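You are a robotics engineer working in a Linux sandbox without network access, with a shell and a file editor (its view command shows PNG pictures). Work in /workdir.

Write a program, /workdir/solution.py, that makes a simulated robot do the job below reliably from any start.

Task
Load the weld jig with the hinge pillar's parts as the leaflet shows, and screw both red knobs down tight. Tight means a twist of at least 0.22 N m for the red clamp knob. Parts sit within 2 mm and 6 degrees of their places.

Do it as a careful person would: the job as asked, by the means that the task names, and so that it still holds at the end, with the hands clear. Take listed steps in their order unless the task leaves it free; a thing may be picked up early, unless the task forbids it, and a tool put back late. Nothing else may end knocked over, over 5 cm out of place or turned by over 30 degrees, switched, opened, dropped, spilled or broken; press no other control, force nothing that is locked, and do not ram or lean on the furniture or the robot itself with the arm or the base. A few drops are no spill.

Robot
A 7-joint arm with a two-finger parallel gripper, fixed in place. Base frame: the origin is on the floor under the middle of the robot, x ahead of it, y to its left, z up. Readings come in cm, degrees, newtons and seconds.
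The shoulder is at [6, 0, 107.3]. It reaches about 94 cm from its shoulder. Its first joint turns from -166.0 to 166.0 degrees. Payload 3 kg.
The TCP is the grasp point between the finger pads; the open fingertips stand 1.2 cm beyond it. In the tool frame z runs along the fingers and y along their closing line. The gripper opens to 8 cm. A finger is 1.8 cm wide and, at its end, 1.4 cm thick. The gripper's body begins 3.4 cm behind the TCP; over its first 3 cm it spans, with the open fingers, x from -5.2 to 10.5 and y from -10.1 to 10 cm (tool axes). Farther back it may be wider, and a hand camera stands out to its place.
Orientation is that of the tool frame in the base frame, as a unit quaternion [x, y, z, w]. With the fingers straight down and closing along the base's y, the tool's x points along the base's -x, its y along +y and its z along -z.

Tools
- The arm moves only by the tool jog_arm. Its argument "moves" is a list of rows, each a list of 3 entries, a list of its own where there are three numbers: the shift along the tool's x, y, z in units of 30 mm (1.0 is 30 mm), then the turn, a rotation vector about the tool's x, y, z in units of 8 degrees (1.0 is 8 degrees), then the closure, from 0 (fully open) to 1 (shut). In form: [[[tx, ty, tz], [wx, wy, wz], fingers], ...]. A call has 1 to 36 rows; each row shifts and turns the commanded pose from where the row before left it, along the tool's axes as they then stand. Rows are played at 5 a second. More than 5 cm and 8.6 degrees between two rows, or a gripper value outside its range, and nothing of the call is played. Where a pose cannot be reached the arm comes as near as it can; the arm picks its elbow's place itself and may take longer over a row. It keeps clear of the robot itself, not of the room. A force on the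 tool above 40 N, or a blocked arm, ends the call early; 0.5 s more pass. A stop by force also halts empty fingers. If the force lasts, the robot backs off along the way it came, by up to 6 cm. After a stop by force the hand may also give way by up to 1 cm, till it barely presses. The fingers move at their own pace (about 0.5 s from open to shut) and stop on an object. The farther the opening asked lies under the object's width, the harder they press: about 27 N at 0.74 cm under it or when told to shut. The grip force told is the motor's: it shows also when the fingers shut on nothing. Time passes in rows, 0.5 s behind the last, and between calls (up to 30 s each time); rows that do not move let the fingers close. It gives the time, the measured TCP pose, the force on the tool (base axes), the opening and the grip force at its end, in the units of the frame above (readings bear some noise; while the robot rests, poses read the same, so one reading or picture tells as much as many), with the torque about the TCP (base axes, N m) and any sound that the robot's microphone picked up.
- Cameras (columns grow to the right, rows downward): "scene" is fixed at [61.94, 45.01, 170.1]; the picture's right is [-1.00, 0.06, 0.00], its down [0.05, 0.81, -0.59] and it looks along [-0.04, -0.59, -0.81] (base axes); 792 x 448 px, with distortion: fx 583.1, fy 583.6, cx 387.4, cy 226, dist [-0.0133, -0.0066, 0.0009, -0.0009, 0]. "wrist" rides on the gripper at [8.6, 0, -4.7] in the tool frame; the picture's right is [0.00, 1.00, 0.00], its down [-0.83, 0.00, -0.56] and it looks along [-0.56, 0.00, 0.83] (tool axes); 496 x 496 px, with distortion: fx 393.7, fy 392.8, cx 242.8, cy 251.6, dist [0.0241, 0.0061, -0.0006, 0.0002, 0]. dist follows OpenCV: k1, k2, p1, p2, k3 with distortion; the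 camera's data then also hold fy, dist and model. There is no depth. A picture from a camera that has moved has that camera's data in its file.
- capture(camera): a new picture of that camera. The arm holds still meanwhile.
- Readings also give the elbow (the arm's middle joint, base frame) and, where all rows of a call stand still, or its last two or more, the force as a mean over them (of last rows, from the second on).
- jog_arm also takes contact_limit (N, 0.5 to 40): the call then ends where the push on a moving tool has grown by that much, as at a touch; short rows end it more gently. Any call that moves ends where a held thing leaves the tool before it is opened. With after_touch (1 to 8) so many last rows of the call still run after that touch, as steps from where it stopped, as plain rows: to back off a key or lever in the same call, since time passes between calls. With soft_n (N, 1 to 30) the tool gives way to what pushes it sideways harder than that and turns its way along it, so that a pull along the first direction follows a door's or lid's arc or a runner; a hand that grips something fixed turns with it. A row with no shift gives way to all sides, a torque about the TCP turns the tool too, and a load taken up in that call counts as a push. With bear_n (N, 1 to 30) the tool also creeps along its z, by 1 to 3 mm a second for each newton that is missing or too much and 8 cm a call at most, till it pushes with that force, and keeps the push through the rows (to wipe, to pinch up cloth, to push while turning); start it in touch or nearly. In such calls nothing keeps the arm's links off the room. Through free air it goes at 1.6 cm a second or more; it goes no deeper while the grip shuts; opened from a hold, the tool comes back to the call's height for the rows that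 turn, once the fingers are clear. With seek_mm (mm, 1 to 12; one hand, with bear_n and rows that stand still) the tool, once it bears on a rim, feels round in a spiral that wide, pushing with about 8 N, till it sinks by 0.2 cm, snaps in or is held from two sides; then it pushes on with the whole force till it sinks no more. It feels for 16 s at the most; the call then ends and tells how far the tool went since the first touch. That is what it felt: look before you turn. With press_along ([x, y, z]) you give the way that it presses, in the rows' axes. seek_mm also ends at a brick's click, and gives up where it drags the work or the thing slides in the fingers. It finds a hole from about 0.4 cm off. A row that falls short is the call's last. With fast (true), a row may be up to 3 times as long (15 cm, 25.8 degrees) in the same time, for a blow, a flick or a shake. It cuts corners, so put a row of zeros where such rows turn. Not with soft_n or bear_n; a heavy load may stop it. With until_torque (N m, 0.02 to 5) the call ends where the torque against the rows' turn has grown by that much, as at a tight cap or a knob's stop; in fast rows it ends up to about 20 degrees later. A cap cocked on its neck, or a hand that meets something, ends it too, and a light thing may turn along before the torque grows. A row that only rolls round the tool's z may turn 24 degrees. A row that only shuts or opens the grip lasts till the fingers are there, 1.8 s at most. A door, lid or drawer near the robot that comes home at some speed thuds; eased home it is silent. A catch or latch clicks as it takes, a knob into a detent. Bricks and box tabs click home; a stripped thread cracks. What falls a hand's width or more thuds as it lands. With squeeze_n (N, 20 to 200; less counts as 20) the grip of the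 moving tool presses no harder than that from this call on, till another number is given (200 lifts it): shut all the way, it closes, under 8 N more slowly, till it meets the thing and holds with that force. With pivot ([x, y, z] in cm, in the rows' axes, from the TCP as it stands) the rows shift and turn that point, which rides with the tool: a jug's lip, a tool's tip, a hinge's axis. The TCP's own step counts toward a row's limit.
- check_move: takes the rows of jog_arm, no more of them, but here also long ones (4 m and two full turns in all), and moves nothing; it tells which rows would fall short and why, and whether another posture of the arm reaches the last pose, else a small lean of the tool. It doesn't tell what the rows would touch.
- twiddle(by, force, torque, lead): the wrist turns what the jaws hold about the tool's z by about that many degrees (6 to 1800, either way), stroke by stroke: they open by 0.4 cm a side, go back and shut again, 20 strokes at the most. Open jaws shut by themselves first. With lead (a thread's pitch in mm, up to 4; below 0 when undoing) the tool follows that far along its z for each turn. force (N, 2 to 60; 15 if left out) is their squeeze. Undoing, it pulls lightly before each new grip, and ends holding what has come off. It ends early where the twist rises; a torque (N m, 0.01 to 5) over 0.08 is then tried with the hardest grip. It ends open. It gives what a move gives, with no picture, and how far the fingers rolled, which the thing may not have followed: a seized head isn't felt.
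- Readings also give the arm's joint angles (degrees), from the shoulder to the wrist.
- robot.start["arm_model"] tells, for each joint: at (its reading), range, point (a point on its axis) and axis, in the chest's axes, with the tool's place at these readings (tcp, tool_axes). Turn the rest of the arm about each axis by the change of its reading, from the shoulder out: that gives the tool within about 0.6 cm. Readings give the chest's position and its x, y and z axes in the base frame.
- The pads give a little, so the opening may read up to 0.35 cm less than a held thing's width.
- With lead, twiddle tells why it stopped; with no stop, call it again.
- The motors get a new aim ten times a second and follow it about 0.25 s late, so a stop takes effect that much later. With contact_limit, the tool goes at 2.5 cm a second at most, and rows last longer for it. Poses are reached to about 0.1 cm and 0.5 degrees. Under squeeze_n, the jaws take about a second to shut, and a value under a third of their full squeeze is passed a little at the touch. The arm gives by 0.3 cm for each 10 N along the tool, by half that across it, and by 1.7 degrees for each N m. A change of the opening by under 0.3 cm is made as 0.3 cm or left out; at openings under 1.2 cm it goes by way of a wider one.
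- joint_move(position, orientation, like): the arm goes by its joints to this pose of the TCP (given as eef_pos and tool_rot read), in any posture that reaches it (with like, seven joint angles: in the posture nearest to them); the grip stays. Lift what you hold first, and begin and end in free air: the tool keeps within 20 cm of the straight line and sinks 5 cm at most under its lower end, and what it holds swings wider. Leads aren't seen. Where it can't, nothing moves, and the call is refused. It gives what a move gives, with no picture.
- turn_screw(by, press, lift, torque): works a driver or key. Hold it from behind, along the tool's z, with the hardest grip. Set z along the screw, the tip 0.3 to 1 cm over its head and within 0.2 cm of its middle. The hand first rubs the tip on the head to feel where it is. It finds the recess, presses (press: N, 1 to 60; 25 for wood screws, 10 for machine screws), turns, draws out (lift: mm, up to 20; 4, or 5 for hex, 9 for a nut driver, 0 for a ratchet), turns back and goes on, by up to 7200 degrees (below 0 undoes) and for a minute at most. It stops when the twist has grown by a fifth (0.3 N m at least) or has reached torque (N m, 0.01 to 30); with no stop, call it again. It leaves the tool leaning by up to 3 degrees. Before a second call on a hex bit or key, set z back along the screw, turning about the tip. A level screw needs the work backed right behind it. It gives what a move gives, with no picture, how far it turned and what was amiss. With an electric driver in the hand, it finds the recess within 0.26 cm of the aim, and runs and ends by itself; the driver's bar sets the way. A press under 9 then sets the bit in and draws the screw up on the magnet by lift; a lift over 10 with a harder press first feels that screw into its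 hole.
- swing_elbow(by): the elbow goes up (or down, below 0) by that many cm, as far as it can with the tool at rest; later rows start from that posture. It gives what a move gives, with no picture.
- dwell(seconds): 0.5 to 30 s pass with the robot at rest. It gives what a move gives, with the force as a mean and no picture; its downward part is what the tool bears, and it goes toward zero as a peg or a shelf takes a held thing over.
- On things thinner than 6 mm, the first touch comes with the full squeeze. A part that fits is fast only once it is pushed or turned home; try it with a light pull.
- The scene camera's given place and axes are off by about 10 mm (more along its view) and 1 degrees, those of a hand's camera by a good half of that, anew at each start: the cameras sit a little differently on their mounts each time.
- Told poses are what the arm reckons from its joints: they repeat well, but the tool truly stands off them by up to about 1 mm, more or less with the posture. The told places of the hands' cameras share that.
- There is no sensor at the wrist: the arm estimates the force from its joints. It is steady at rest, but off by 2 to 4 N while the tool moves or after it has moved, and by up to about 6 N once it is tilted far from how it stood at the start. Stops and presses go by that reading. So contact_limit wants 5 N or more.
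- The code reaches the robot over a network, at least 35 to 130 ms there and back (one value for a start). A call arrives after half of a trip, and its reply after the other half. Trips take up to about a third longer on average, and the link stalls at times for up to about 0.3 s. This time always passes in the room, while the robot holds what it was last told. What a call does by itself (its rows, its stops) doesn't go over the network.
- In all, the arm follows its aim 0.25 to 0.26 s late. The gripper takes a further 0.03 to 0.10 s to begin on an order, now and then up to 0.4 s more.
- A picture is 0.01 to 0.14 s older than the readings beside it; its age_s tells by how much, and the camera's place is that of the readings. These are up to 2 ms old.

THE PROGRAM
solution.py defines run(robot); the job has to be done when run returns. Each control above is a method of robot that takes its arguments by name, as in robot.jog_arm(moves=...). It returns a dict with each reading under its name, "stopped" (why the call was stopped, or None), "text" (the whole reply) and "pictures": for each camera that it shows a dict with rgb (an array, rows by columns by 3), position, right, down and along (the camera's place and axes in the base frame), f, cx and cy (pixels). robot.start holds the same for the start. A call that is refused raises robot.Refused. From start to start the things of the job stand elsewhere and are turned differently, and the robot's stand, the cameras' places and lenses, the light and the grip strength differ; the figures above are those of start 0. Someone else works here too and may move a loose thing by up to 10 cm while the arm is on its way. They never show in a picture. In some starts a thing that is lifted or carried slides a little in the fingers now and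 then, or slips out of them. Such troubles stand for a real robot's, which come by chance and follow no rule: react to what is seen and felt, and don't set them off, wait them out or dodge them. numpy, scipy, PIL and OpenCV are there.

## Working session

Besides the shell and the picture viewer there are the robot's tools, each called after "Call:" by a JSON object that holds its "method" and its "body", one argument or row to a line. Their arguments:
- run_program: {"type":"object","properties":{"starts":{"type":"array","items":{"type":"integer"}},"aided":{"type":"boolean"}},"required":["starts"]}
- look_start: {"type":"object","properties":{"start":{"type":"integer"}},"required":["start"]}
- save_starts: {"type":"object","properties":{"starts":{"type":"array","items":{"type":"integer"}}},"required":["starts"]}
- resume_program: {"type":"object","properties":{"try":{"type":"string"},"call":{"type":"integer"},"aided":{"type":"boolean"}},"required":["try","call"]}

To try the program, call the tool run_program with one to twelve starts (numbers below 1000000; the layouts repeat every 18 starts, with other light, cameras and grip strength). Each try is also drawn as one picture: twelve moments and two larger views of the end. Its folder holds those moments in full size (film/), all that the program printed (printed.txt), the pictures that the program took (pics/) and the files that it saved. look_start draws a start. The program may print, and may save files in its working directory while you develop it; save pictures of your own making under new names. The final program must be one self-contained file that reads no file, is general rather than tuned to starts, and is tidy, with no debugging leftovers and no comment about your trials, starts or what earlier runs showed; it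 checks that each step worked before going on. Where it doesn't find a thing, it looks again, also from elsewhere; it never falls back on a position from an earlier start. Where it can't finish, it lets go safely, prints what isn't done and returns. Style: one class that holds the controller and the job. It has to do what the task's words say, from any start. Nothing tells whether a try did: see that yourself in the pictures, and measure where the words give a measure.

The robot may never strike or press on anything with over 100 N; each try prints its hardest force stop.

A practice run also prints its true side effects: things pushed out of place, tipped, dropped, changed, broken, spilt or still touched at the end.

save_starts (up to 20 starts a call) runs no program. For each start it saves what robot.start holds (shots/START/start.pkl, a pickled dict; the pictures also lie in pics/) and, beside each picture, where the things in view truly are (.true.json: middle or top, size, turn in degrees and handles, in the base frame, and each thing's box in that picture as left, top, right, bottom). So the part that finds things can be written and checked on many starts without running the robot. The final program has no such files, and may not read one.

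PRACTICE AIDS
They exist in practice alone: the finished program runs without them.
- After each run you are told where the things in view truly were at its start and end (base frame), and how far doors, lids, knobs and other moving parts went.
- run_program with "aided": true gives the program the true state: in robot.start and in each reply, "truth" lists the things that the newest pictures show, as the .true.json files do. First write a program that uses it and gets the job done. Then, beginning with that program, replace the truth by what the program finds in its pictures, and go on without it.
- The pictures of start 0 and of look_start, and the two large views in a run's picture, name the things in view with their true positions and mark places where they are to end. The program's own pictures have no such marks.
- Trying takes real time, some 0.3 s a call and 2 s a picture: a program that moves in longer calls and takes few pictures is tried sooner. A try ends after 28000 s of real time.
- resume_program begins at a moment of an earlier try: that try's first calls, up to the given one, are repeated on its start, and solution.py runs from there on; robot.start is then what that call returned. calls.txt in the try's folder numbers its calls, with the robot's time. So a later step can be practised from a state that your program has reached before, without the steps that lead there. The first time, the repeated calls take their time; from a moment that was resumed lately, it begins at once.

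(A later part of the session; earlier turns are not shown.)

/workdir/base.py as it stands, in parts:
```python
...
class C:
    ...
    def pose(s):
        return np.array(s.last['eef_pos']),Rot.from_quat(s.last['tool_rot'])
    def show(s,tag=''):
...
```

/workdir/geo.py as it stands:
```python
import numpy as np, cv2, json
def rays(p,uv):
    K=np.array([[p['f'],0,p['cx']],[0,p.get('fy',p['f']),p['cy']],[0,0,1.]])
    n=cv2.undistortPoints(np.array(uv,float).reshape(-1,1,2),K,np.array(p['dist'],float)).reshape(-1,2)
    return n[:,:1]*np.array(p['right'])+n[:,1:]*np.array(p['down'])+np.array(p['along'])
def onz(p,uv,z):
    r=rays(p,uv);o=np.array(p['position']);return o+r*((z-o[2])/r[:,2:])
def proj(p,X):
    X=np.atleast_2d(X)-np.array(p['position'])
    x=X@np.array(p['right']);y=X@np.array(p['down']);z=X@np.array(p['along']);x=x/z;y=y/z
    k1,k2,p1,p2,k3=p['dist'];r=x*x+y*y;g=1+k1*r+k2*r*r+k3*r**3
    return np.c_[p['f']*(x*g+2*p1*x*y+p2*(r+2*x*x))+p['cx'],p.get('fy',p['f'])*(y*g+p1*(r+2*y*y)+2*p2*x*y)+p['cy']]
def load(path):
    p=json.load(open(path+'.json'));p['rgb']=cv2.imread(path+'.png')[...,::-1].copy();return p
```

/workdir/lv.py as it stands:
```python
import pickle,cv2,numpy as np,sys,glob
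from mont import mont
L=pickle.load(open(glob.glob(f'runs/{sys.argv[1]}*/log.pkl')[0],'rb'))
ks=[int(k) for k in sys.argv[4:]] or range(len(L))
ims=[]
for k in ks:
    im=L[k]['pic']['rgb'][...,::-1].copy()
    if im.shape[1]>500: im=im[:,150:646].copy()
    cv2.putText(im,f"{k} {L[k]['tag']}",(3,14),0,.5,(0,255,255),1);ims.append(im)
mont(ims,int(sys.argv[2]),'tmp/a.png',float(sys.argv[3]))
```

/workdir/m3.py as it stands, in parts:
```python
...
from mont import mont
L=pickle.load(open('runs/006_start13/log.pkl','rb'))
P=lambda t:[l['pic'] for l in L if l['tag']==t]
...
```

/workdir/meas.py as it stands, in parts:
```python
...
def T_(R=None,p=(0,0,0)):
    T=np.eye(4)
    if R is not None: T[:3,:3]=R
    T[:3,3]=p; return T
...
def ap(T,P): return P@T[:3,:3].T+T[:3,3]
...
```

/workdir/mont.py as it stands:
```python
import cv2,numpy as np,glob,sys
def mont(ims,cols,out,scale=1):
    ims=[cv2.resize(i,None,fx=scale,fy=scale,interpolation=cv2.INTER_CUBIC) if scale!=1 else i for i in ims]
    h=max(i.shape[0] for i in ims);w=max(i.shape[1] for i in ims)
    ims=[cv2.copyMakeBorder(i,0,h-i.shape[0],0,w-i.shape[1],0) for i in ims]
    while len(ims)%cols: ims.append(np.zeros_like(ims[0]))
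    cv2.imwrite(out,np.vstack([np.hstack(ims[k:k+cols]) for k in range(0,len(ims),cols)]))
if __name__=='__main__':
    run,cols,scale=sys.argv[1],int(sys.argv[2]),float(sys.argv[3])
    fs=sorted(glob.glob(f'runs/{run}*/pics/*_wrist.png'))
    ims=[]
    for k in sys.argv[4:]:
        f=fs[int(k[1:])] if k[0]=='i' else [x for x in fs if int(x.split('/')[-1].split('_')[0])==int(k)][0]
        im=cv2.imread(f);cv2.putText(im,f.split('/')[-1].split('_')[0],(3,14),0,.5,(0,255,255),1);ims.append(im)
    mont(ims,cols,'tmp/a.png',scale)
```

```bash
cd /workdir; cat $(ls -d runs/* | tail -1)/printed.txt | cut -c1-230 | head -22; python3 lv.py 008 4 .8
```

```text
go [50.08 38.19 86.  ] err [-0.08  0.02 -0.06] [-0.    0.23  0.04] t 2.3 [50.0, 38.21, 85.94] [-0.006, 1.0, 0.0, -0.002] F [0.0, 0.9, 0.2] M [-0.22, 0.26, 0.06] gap 8.0 0.2 None []
grip 2 t 3.7 [50.02, 38.2, 85.94] [-0.006, 1.0, 0.0, -0.002] F [0.2, 0.8, 0.1] M [-0.21, 0.23, 0.12] gap 2.02 0.1 None ['mean force: [0.11, 0.9, 0.06]']
go [50.08 38.19 77.9 ] err [0.1  0.   0.02] [-0.34 -0.23  0.04] t 7.5 [50.18, 38.19, 77.92] [-0.006, 1.0, -0.003, 0.002] F [-0.9, -1.0, -1.3] M [0.09, 0.07, 0.24] gap 2.02 0.1 None []
grip 6 t 13.3 [50.15, 38.19, 78.0] [-0.006, 1.0, 0.001, 0.002] F [-1.0, -2.8, -0.8] M [0.35, 0.06, 0.14] gap 5.1 0.1 None ['mean force: [-1.14, -1.52, -0.79]']
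grip 2 t 14.5 [50.15, 38.19, 78.0] [-0.006, 1.0, 0.001, 0.002] F [-1.0, -0.5, -2.0] M [0.01, -0.16, 0.15] gap 2.0 0.0 None ['mean force: [-1.17, -0.76, -1.11]']
go [50.08 38.19 77.4 ] err [0.03 0.06 0.02] [ 0.12 -0.23  0.04] t 15.3 [50.11, 38.25, 77.42] [-0.006, 1.0, 0.001, 0.002] F [-0.7, -1.2, -1.7] M [0.19, 0.04, 0.0] gap 2.0 0.0 None []
grip 6 t 21.1 [50.11, 38.24, 77.3] [-0.006, 1.0, -0.001, -0.001] F [-1.0, -1.3, -3.9] M [0.13, 0.05, 0.14] gap 4.59 0.1 None ['mean force: [-0.84, -1.2, -3.64]']
grip 2 t 22.5 [50.07, 38.19, 77.37] [-0.006, 1.0, -0.001, 0.0] F [-0.8, 0.4, -1.3] M [-0.14, 0.07, 0.18] gap 1.99 0.1 None ['mean force: [-0.78, -0.06, -1.35]']
go [50.08 38.19 76.9 ] err [ 0.    0.   -0.05] [-0.11 -0.    0.04] t 23.3 [50.08, 38.19, 76.85] [-0.006, 1.0, -0.001, 0.0] F [-1.0, 0.3, -0.5] M [-0.01, 0.3, 0.06] gap 1.99 0.0 None []
grip 6 t 29.1 [50.08, 38.2, 76.87] [-0.006, 1.0, 0.0, 0.0] F [-0.6, 0.6, -0.3] M [0.24, 0.33, 0.08] gap 4.59 0.2 None ['mean force: [-0.8, 0.85, -0.22]']
grip 2 t 30.4 [50.08, 38.2, 76.87] [-0.006, 1.0, 0.0, 0.0] F [-0.9, 0.2, -0.6] M [0.03, 0.32, 0.05] gap 1.96 0.0 None ['mean force: [-0.81, 0.27, -0.47]']
go [50.08 38.19 76.4 ] err [0.01 0.02 0.04] [0.   0.   0.04] t 31.2 [50.09, 38.21, 76.44] [-0.006, 1.0, 0.0, 0.0] F [-0.8, -0.2, 0.0] M [0.03, -0.04, 0.17] gap 1.96 0.0 None []
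grip 6 t 37.0 [50.08, 38.2, 76.44] [-0.006, 1.0, 0.0, 0.0] F [-1.6, -0.4, -0.4] M [0.19, -0.11, 0.09] gap 4.59 0.0 None ['mean force: [-1.15, -0.25, 0.05]']
grip 2 t 38.2 [50.08, 38.2, 76.44] [-0.006, 1.0, 0.0, 0.0] F [-1.0, -0.1, 0.1] M [0.03, -0.06, 0.16] gap 1.99 0.2 None ['mean force: [-1.08, -0.14, -0.01]']
go [50.08 38.19 75.9 ] err [0.05 0.04 0.  ] [0.   0.   0.04] t 39.0 [50.13, 38.23, 75.9] [-0.006, 1.0, 0.0, 0.0] F [-0.6, -0.6, -0.8] M [0.01, 0.2, 0.02] gap 1.99 0.1 None []
grip 6 t 44.8 [50.12, 38.23, 75.93] [-0.005, 1.0, 0.0, 0.0] F [-0.5, -1.0, -0.1] M [0.05, 0.19, -0.02] gap 3.8 0.1 None ['mean force: [-0.57, -0.87, -0.18]']
grip 2 t 46.1 [50.12, 38.23, 75.92] [-0.005, 1.0, 0.0, 0.0] F [-0.5, -0.9, -1.0] M [0.02, 0.19, 0.03] gap 1.99 0.0 None ['mean force: [-0.56, -0.81, -0.79]']
go [50.08 38.19 75.6 ] err [-0.03 -0.06 -0.02] [ 0.    0.   -0.08] t 46.9 [50.05, 38.13, 75.58] [-0.005, 1.0, 0.0, 0.0] F [-0.9, -0.2, -1.0] M [0.12, 0.13, -0.02] gap 1.99 0.0 None []
grip 6 t 52.7 [50.04, 38.15, 75.67] [-0.005, 1.0, -0.001, 0.001] F [-0.3, 2.3, 1.2] M [0.04, 0.11, -0.04] gap 3.48 0.0 None ['mean force: [-0.34, 1.98, 1.07]']
grip 2 t 53.9 [50.05, 38.16, 75.53] [-0.005, 1.0, -0.001, 0.0] F [-1.1, 0.3, -1.3] M [0.05, 0.21, 0.07] gap 1.96 0.1 None ['mean force: [-0.91, 0.65, -0.85]']
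grip 5.5 t 59.7 [50.05, 38.17, 75.58] [-0.004, 1.0, -0.001, 0.0] F [-1.0, 0.9, 0.1] M [-0.02, 0.19, -0.01] gap 3.42 0.0 None ['mean force: [-1.16, 0.76, -0.1]']
go [50.08 38.19 82.  ] err [-0.04 -0.09 -0.26] [-0.11 -0.   -0.08] t 62.9 [50.04, 38.1, 81.74] [-0.005, 1.0, -0.001, 0.0] F [-0.4, 1.4, -6.7] M [-0.16, 0.06, -0.03] gap 4.49 0.0 None []
```

View /workdir/tmp/a.png

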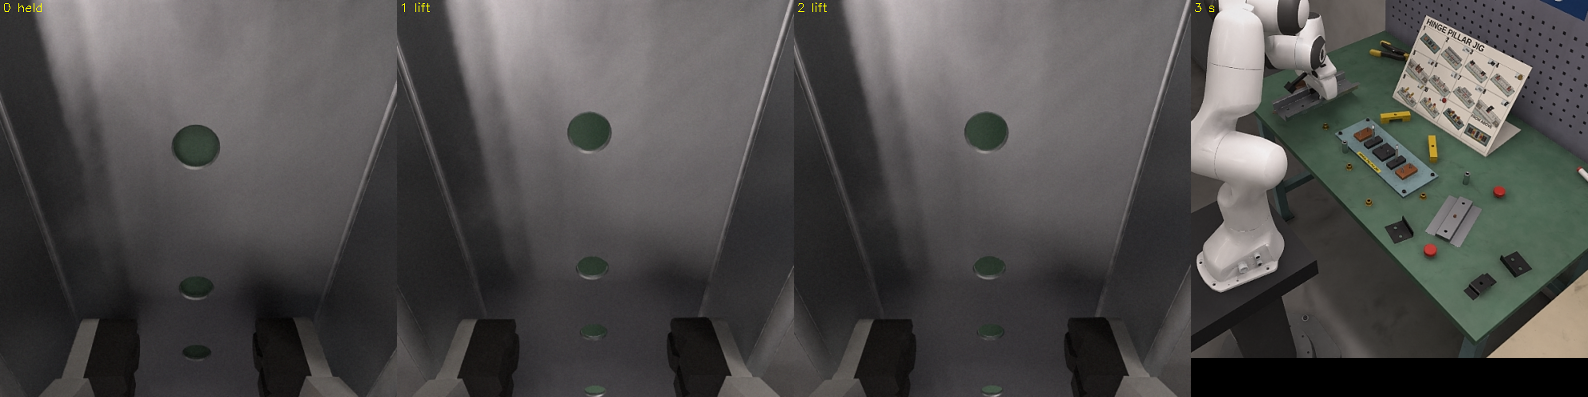

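```bash
cd /workdir; cat > m4.py <<'E'
from meas import *
from mont import mont
from geo import proj
L=[l for l in pickle.load(open('runs/006_start13/log.pkl','rb')) if l['tag']=='hand']
ims=[]
for l in L:
    p=l['pic'];T=T_(Rot.from_quat(l['last']['tool_rot']).as_matrix(),l['last']['eef_pos'])
    sc=3;x0,y0=240,130
    im=cv2.resize(p['rgb'][y0:y0+200,x0:x0+300,::-1],None,fx=sc,fy=sc,interpolation=cv2.INTER_CUBIC);im=(255*(im/255.)**.6).astype('u1')
    for x in range(0,300,20): cv2.putText(im,str(x0+x),(x*sc,10),0,.35,(0,255,255));cv2.line(im,(x*sc+1,12),(x*sc+1,18),(0,255,255))
    for y in range(0,200,20): cv2.putText(im,str(y0+y),(0,y*sc+4),0,.35,(0,255,255));cv2.line(im,(24,y*sc+1),(30,y*sc+1),(0,255,255))
    ims.append(im)
mont([ims[i] for i in (0,1,2,4)],2,'tmp/a.png')
E
python3 m4.py
```

```text
(no output)
```

View /workdir/tmp/a.png

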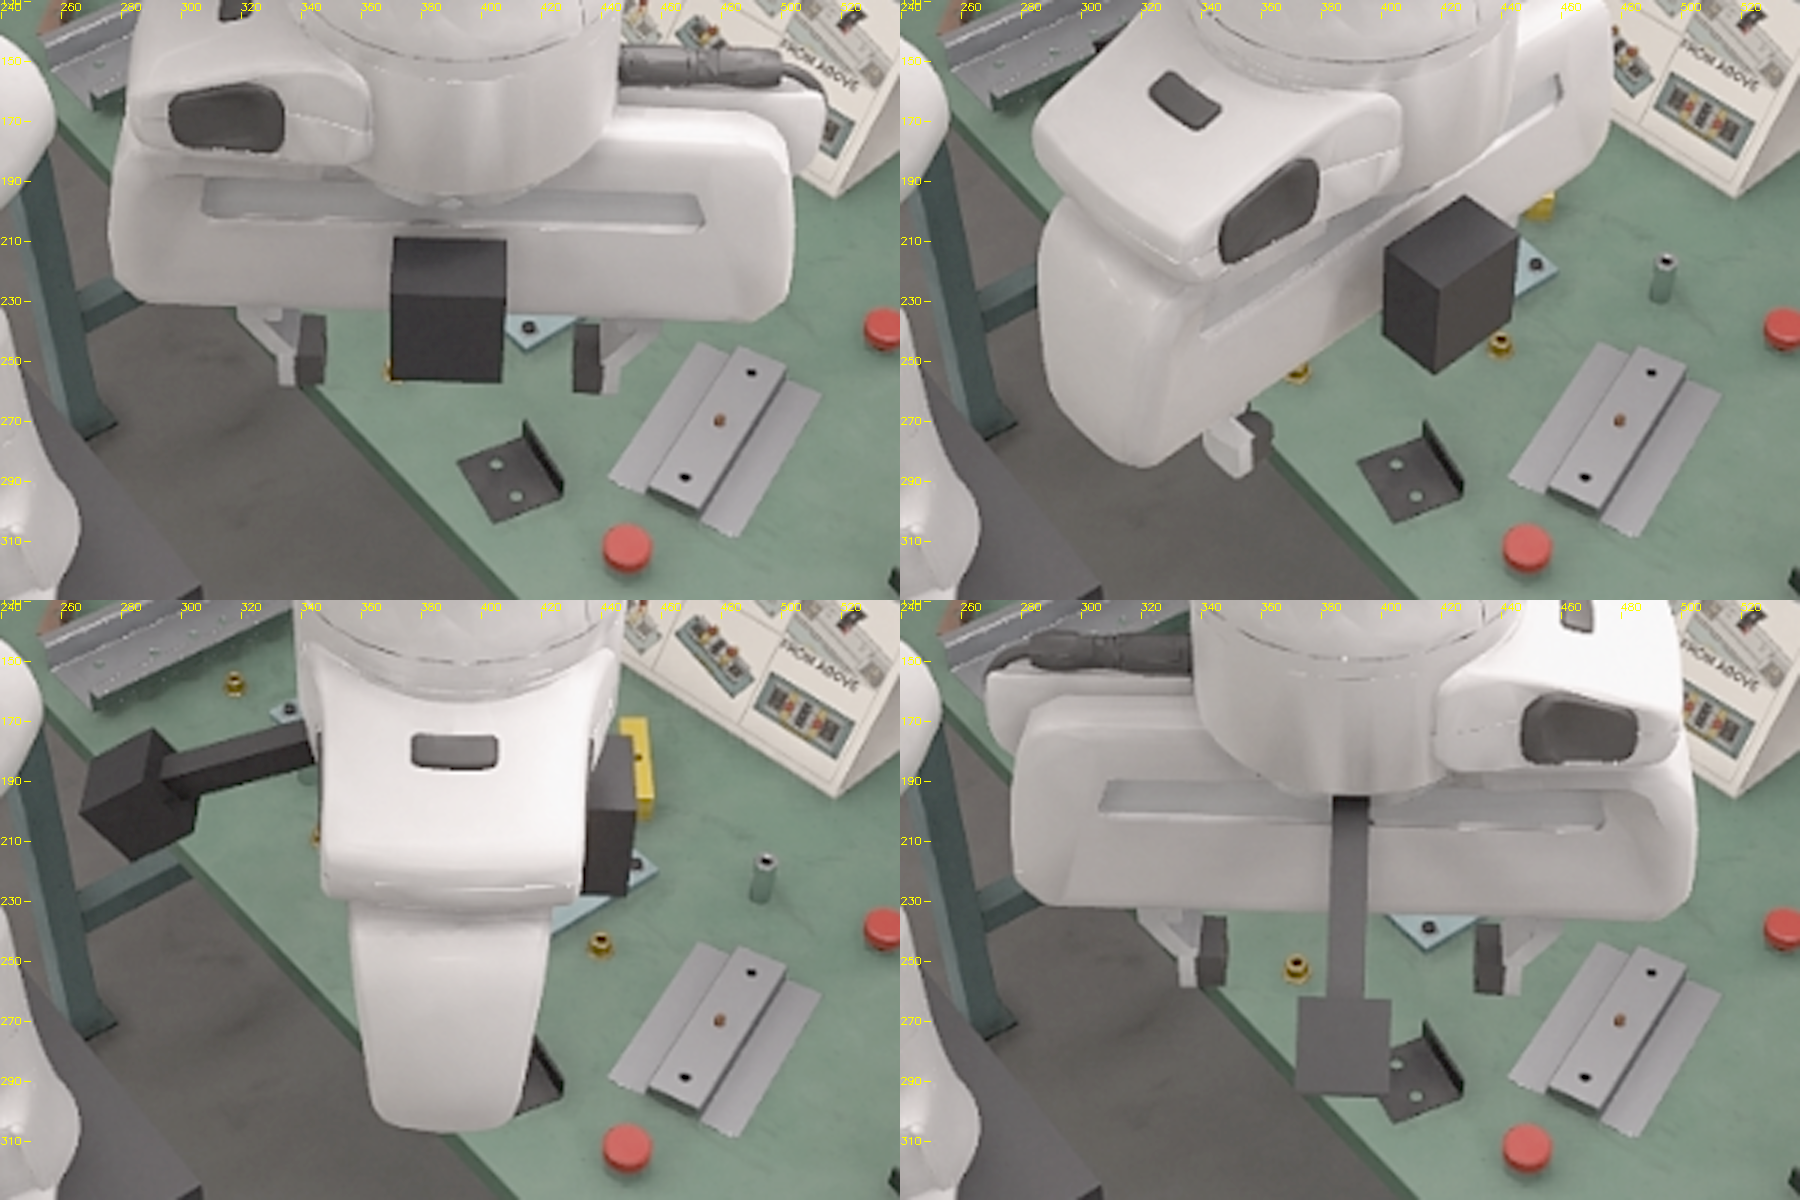

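```bash
cd /workdir; cat > m5.py <<'E'
from meas import *
from mont import mont
from geo import proj
L=[l for l in pickle.load(open('runs/006_start13/log.pkl','rb')) if l['tag']=='hand']
Ts=[T_(Rot.from_quat(l['last']['tool_rot']).as_matrix(),l['last']['eef_pos']) for l in L]
def pr(i,P,s): return (proj(L[i]['pic'],ap(Ts[i],np.array(P,float))+s)-[240,130])*3+1
print(pr(0,[(0,4,1.2),(0,-4,1.2)],0),pr(4,[(0,4,1.2),(0,-4,1.2)],0))
def res(x):
    s=x[:3];x0,x1,w,z0,z1=x[3:];r=[]
    sg=1 if pr(0,[(0,4,1.2)],0)[0,0]<450 else -1;w=w*sg
    for i,P,q in [(0,(x0,w,z1),(391,380)),(0,(x0,-w,z1),(502,381)),(0,(x0,w,z0),(391,295)),(0,(x0,-w,z0),(504,297)),(0,(x1,w,z0),(394,238)),(0,(x1,-w,z0),(507,239)),
      (1,(x0,w,z1),(536,374)),(1,(x0,-w,z1),(612,321)),(1,(x0,w,z0),(538,288)),(1,(x0,-w,z0),(619,235)),(1,(x1,w,z0),(484,249)),(1,(x1,-w,z0),(565,196)),(1,(x1,w,z1),(483,333)),
      (2,(x0,-w,z0),(633,135)),(2,(x0,w,z0),(637,210)),(2,(x0,w,z1),(627,295)),
      (0,(-.87,4*sg,1.2),(326,387)),(0,(-.87,-4*sg,1.2),(573,392)),(4,(.87,-4*sg,1.2),(326,388)),(4,(.87,4*sg,1.2),(574,393))]:
        r+=list(pr(i,[P],s)[0]-q)
    return r
o=least_squares(res,[0,0,0,-5.2,-3,1.5,-7,-4]);print(o.x.round(2),np.abs(o.fun).max())
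s=o.x[:3];ims=[]
def box(b): 
    import itertools
    c=np.array(list(itertools.product(*np.reshape(b,(3,2)))));return [(c[i],c[j]) for i in range(8) for j in range(i) if bin(i^j).count('1')==1]
for i in (0,1,2,3):
    im=cv2.resize(L[i]['pic']['rgb'][130:330,240:540,::-1],None,fx=3,fy=3,interpolation=cv2.INTER_CUBIC);im=(255*(im/255.)**.6).astype('u1')
    for b,col in [((-1.9,1.9,-10,10,-3.4,-3.4),(0,0,255)),((-2.6,2.6,-10.1,10.1,-7.5,-7.5),(255,0,0)),((7.4,11,-1.2,1.2,-7,-3.6),(0,255,0))]:
        for a,c in box(b):
            q=pr(i,[a,c],s).astype(int);cv2.line(im,tuple(q[0]),tuple(q[1]),col,1)
    ims.append(im)
mont(ims,2,'tmp/a.png',.8)
E
python3 m5.py
```

```text
[[564.07538997 422.91367416]
 [320.67304716 416.38345082]] [[322.4176503  418.84798944]
 [566.37406668 423.90987184]]
[ 0.81  0.62  1.38 -5.25 -3.07  1.58 -7.64 -4.14] 2.403241025179483
```

View /workdir/tmp/a.png

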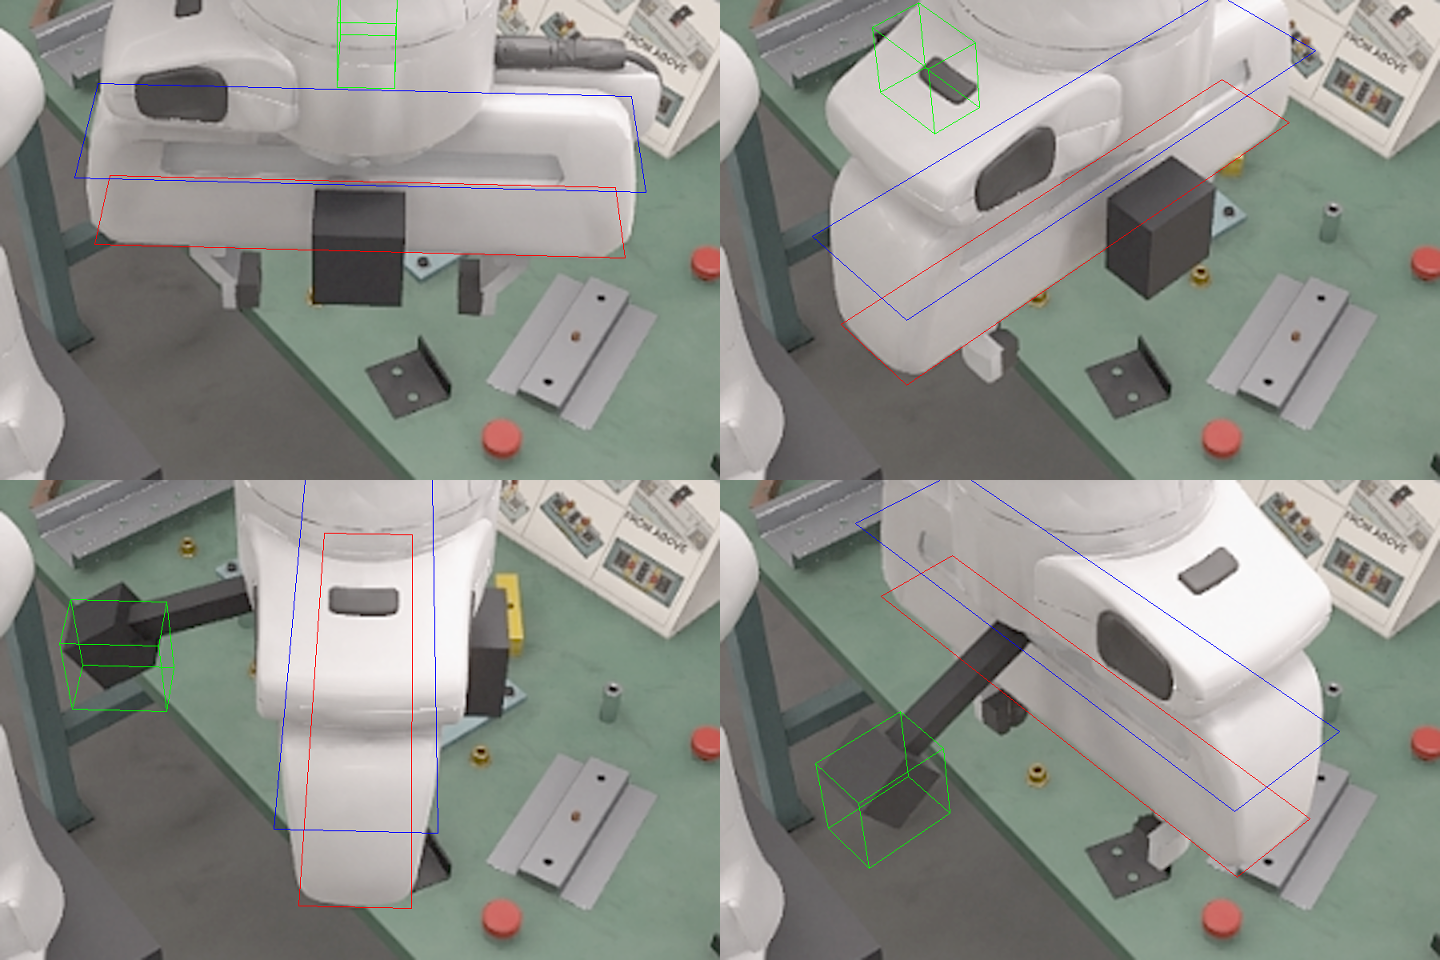

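```bash
cd /workdir; cat > c1.py <<'E'
import pickle,cv2,numpy as np
from mont import mont
ims=[]
for s in (1,4,6,9,13,16,18,28):
    p=pickle.load(open(f'shots/{s}/start.pkl','rb'))['pictures']['wrist'];f=cv2.GaussianBlur(p['rgb'].astype('f4'),(0,0),1)+8
    a=np.log(f[...,0]/f[...,1]);b=np.log(f[...,2]/f[...,1])
    col=lambda x:cv2.applyColorMap(np.clip(128+x*300,0,255).astype('u1'),cv2.COLORMAP_TURBO)
    ims+=[p['rgb'][...,::-1].copy(),col(a),col(b)]
    print(s,'finger',p['rgb'][420:440,20:40].mean((0,1)).round(),p['rgb'][475:490,3:15].mean((0,1)).round(),'noise',np.median(np.abs(cv2.Laplacian(p['rgb'].astype('f4'),-1))))
mont(ims,6,'tmp/a.png',.6)
E
python3 c1.py
```

```text
1 finger [21. 21. 22.] [67. 68. 71.] noise 2.0
4 finger [27. 27. 26.] [67. 67. 68.] noise 5.0
6 finger [84. 87. 87.] [82. 85. 88.] noise 2.0
9 finger [27. 26. 24.] [30. 28. 26.] noise 2.0
13 finger [26. 24. 22.] [24. 21. 21.] noise 4.0
16 finger [27. 27. 26.] [32. 31. 31.] noise 6.0
18 finger [22. 24. 21.] [19. 19. 18.] noise 3.0
28 finger [89. 88. 86.] [85. 83. 80.] noise 3.0
```

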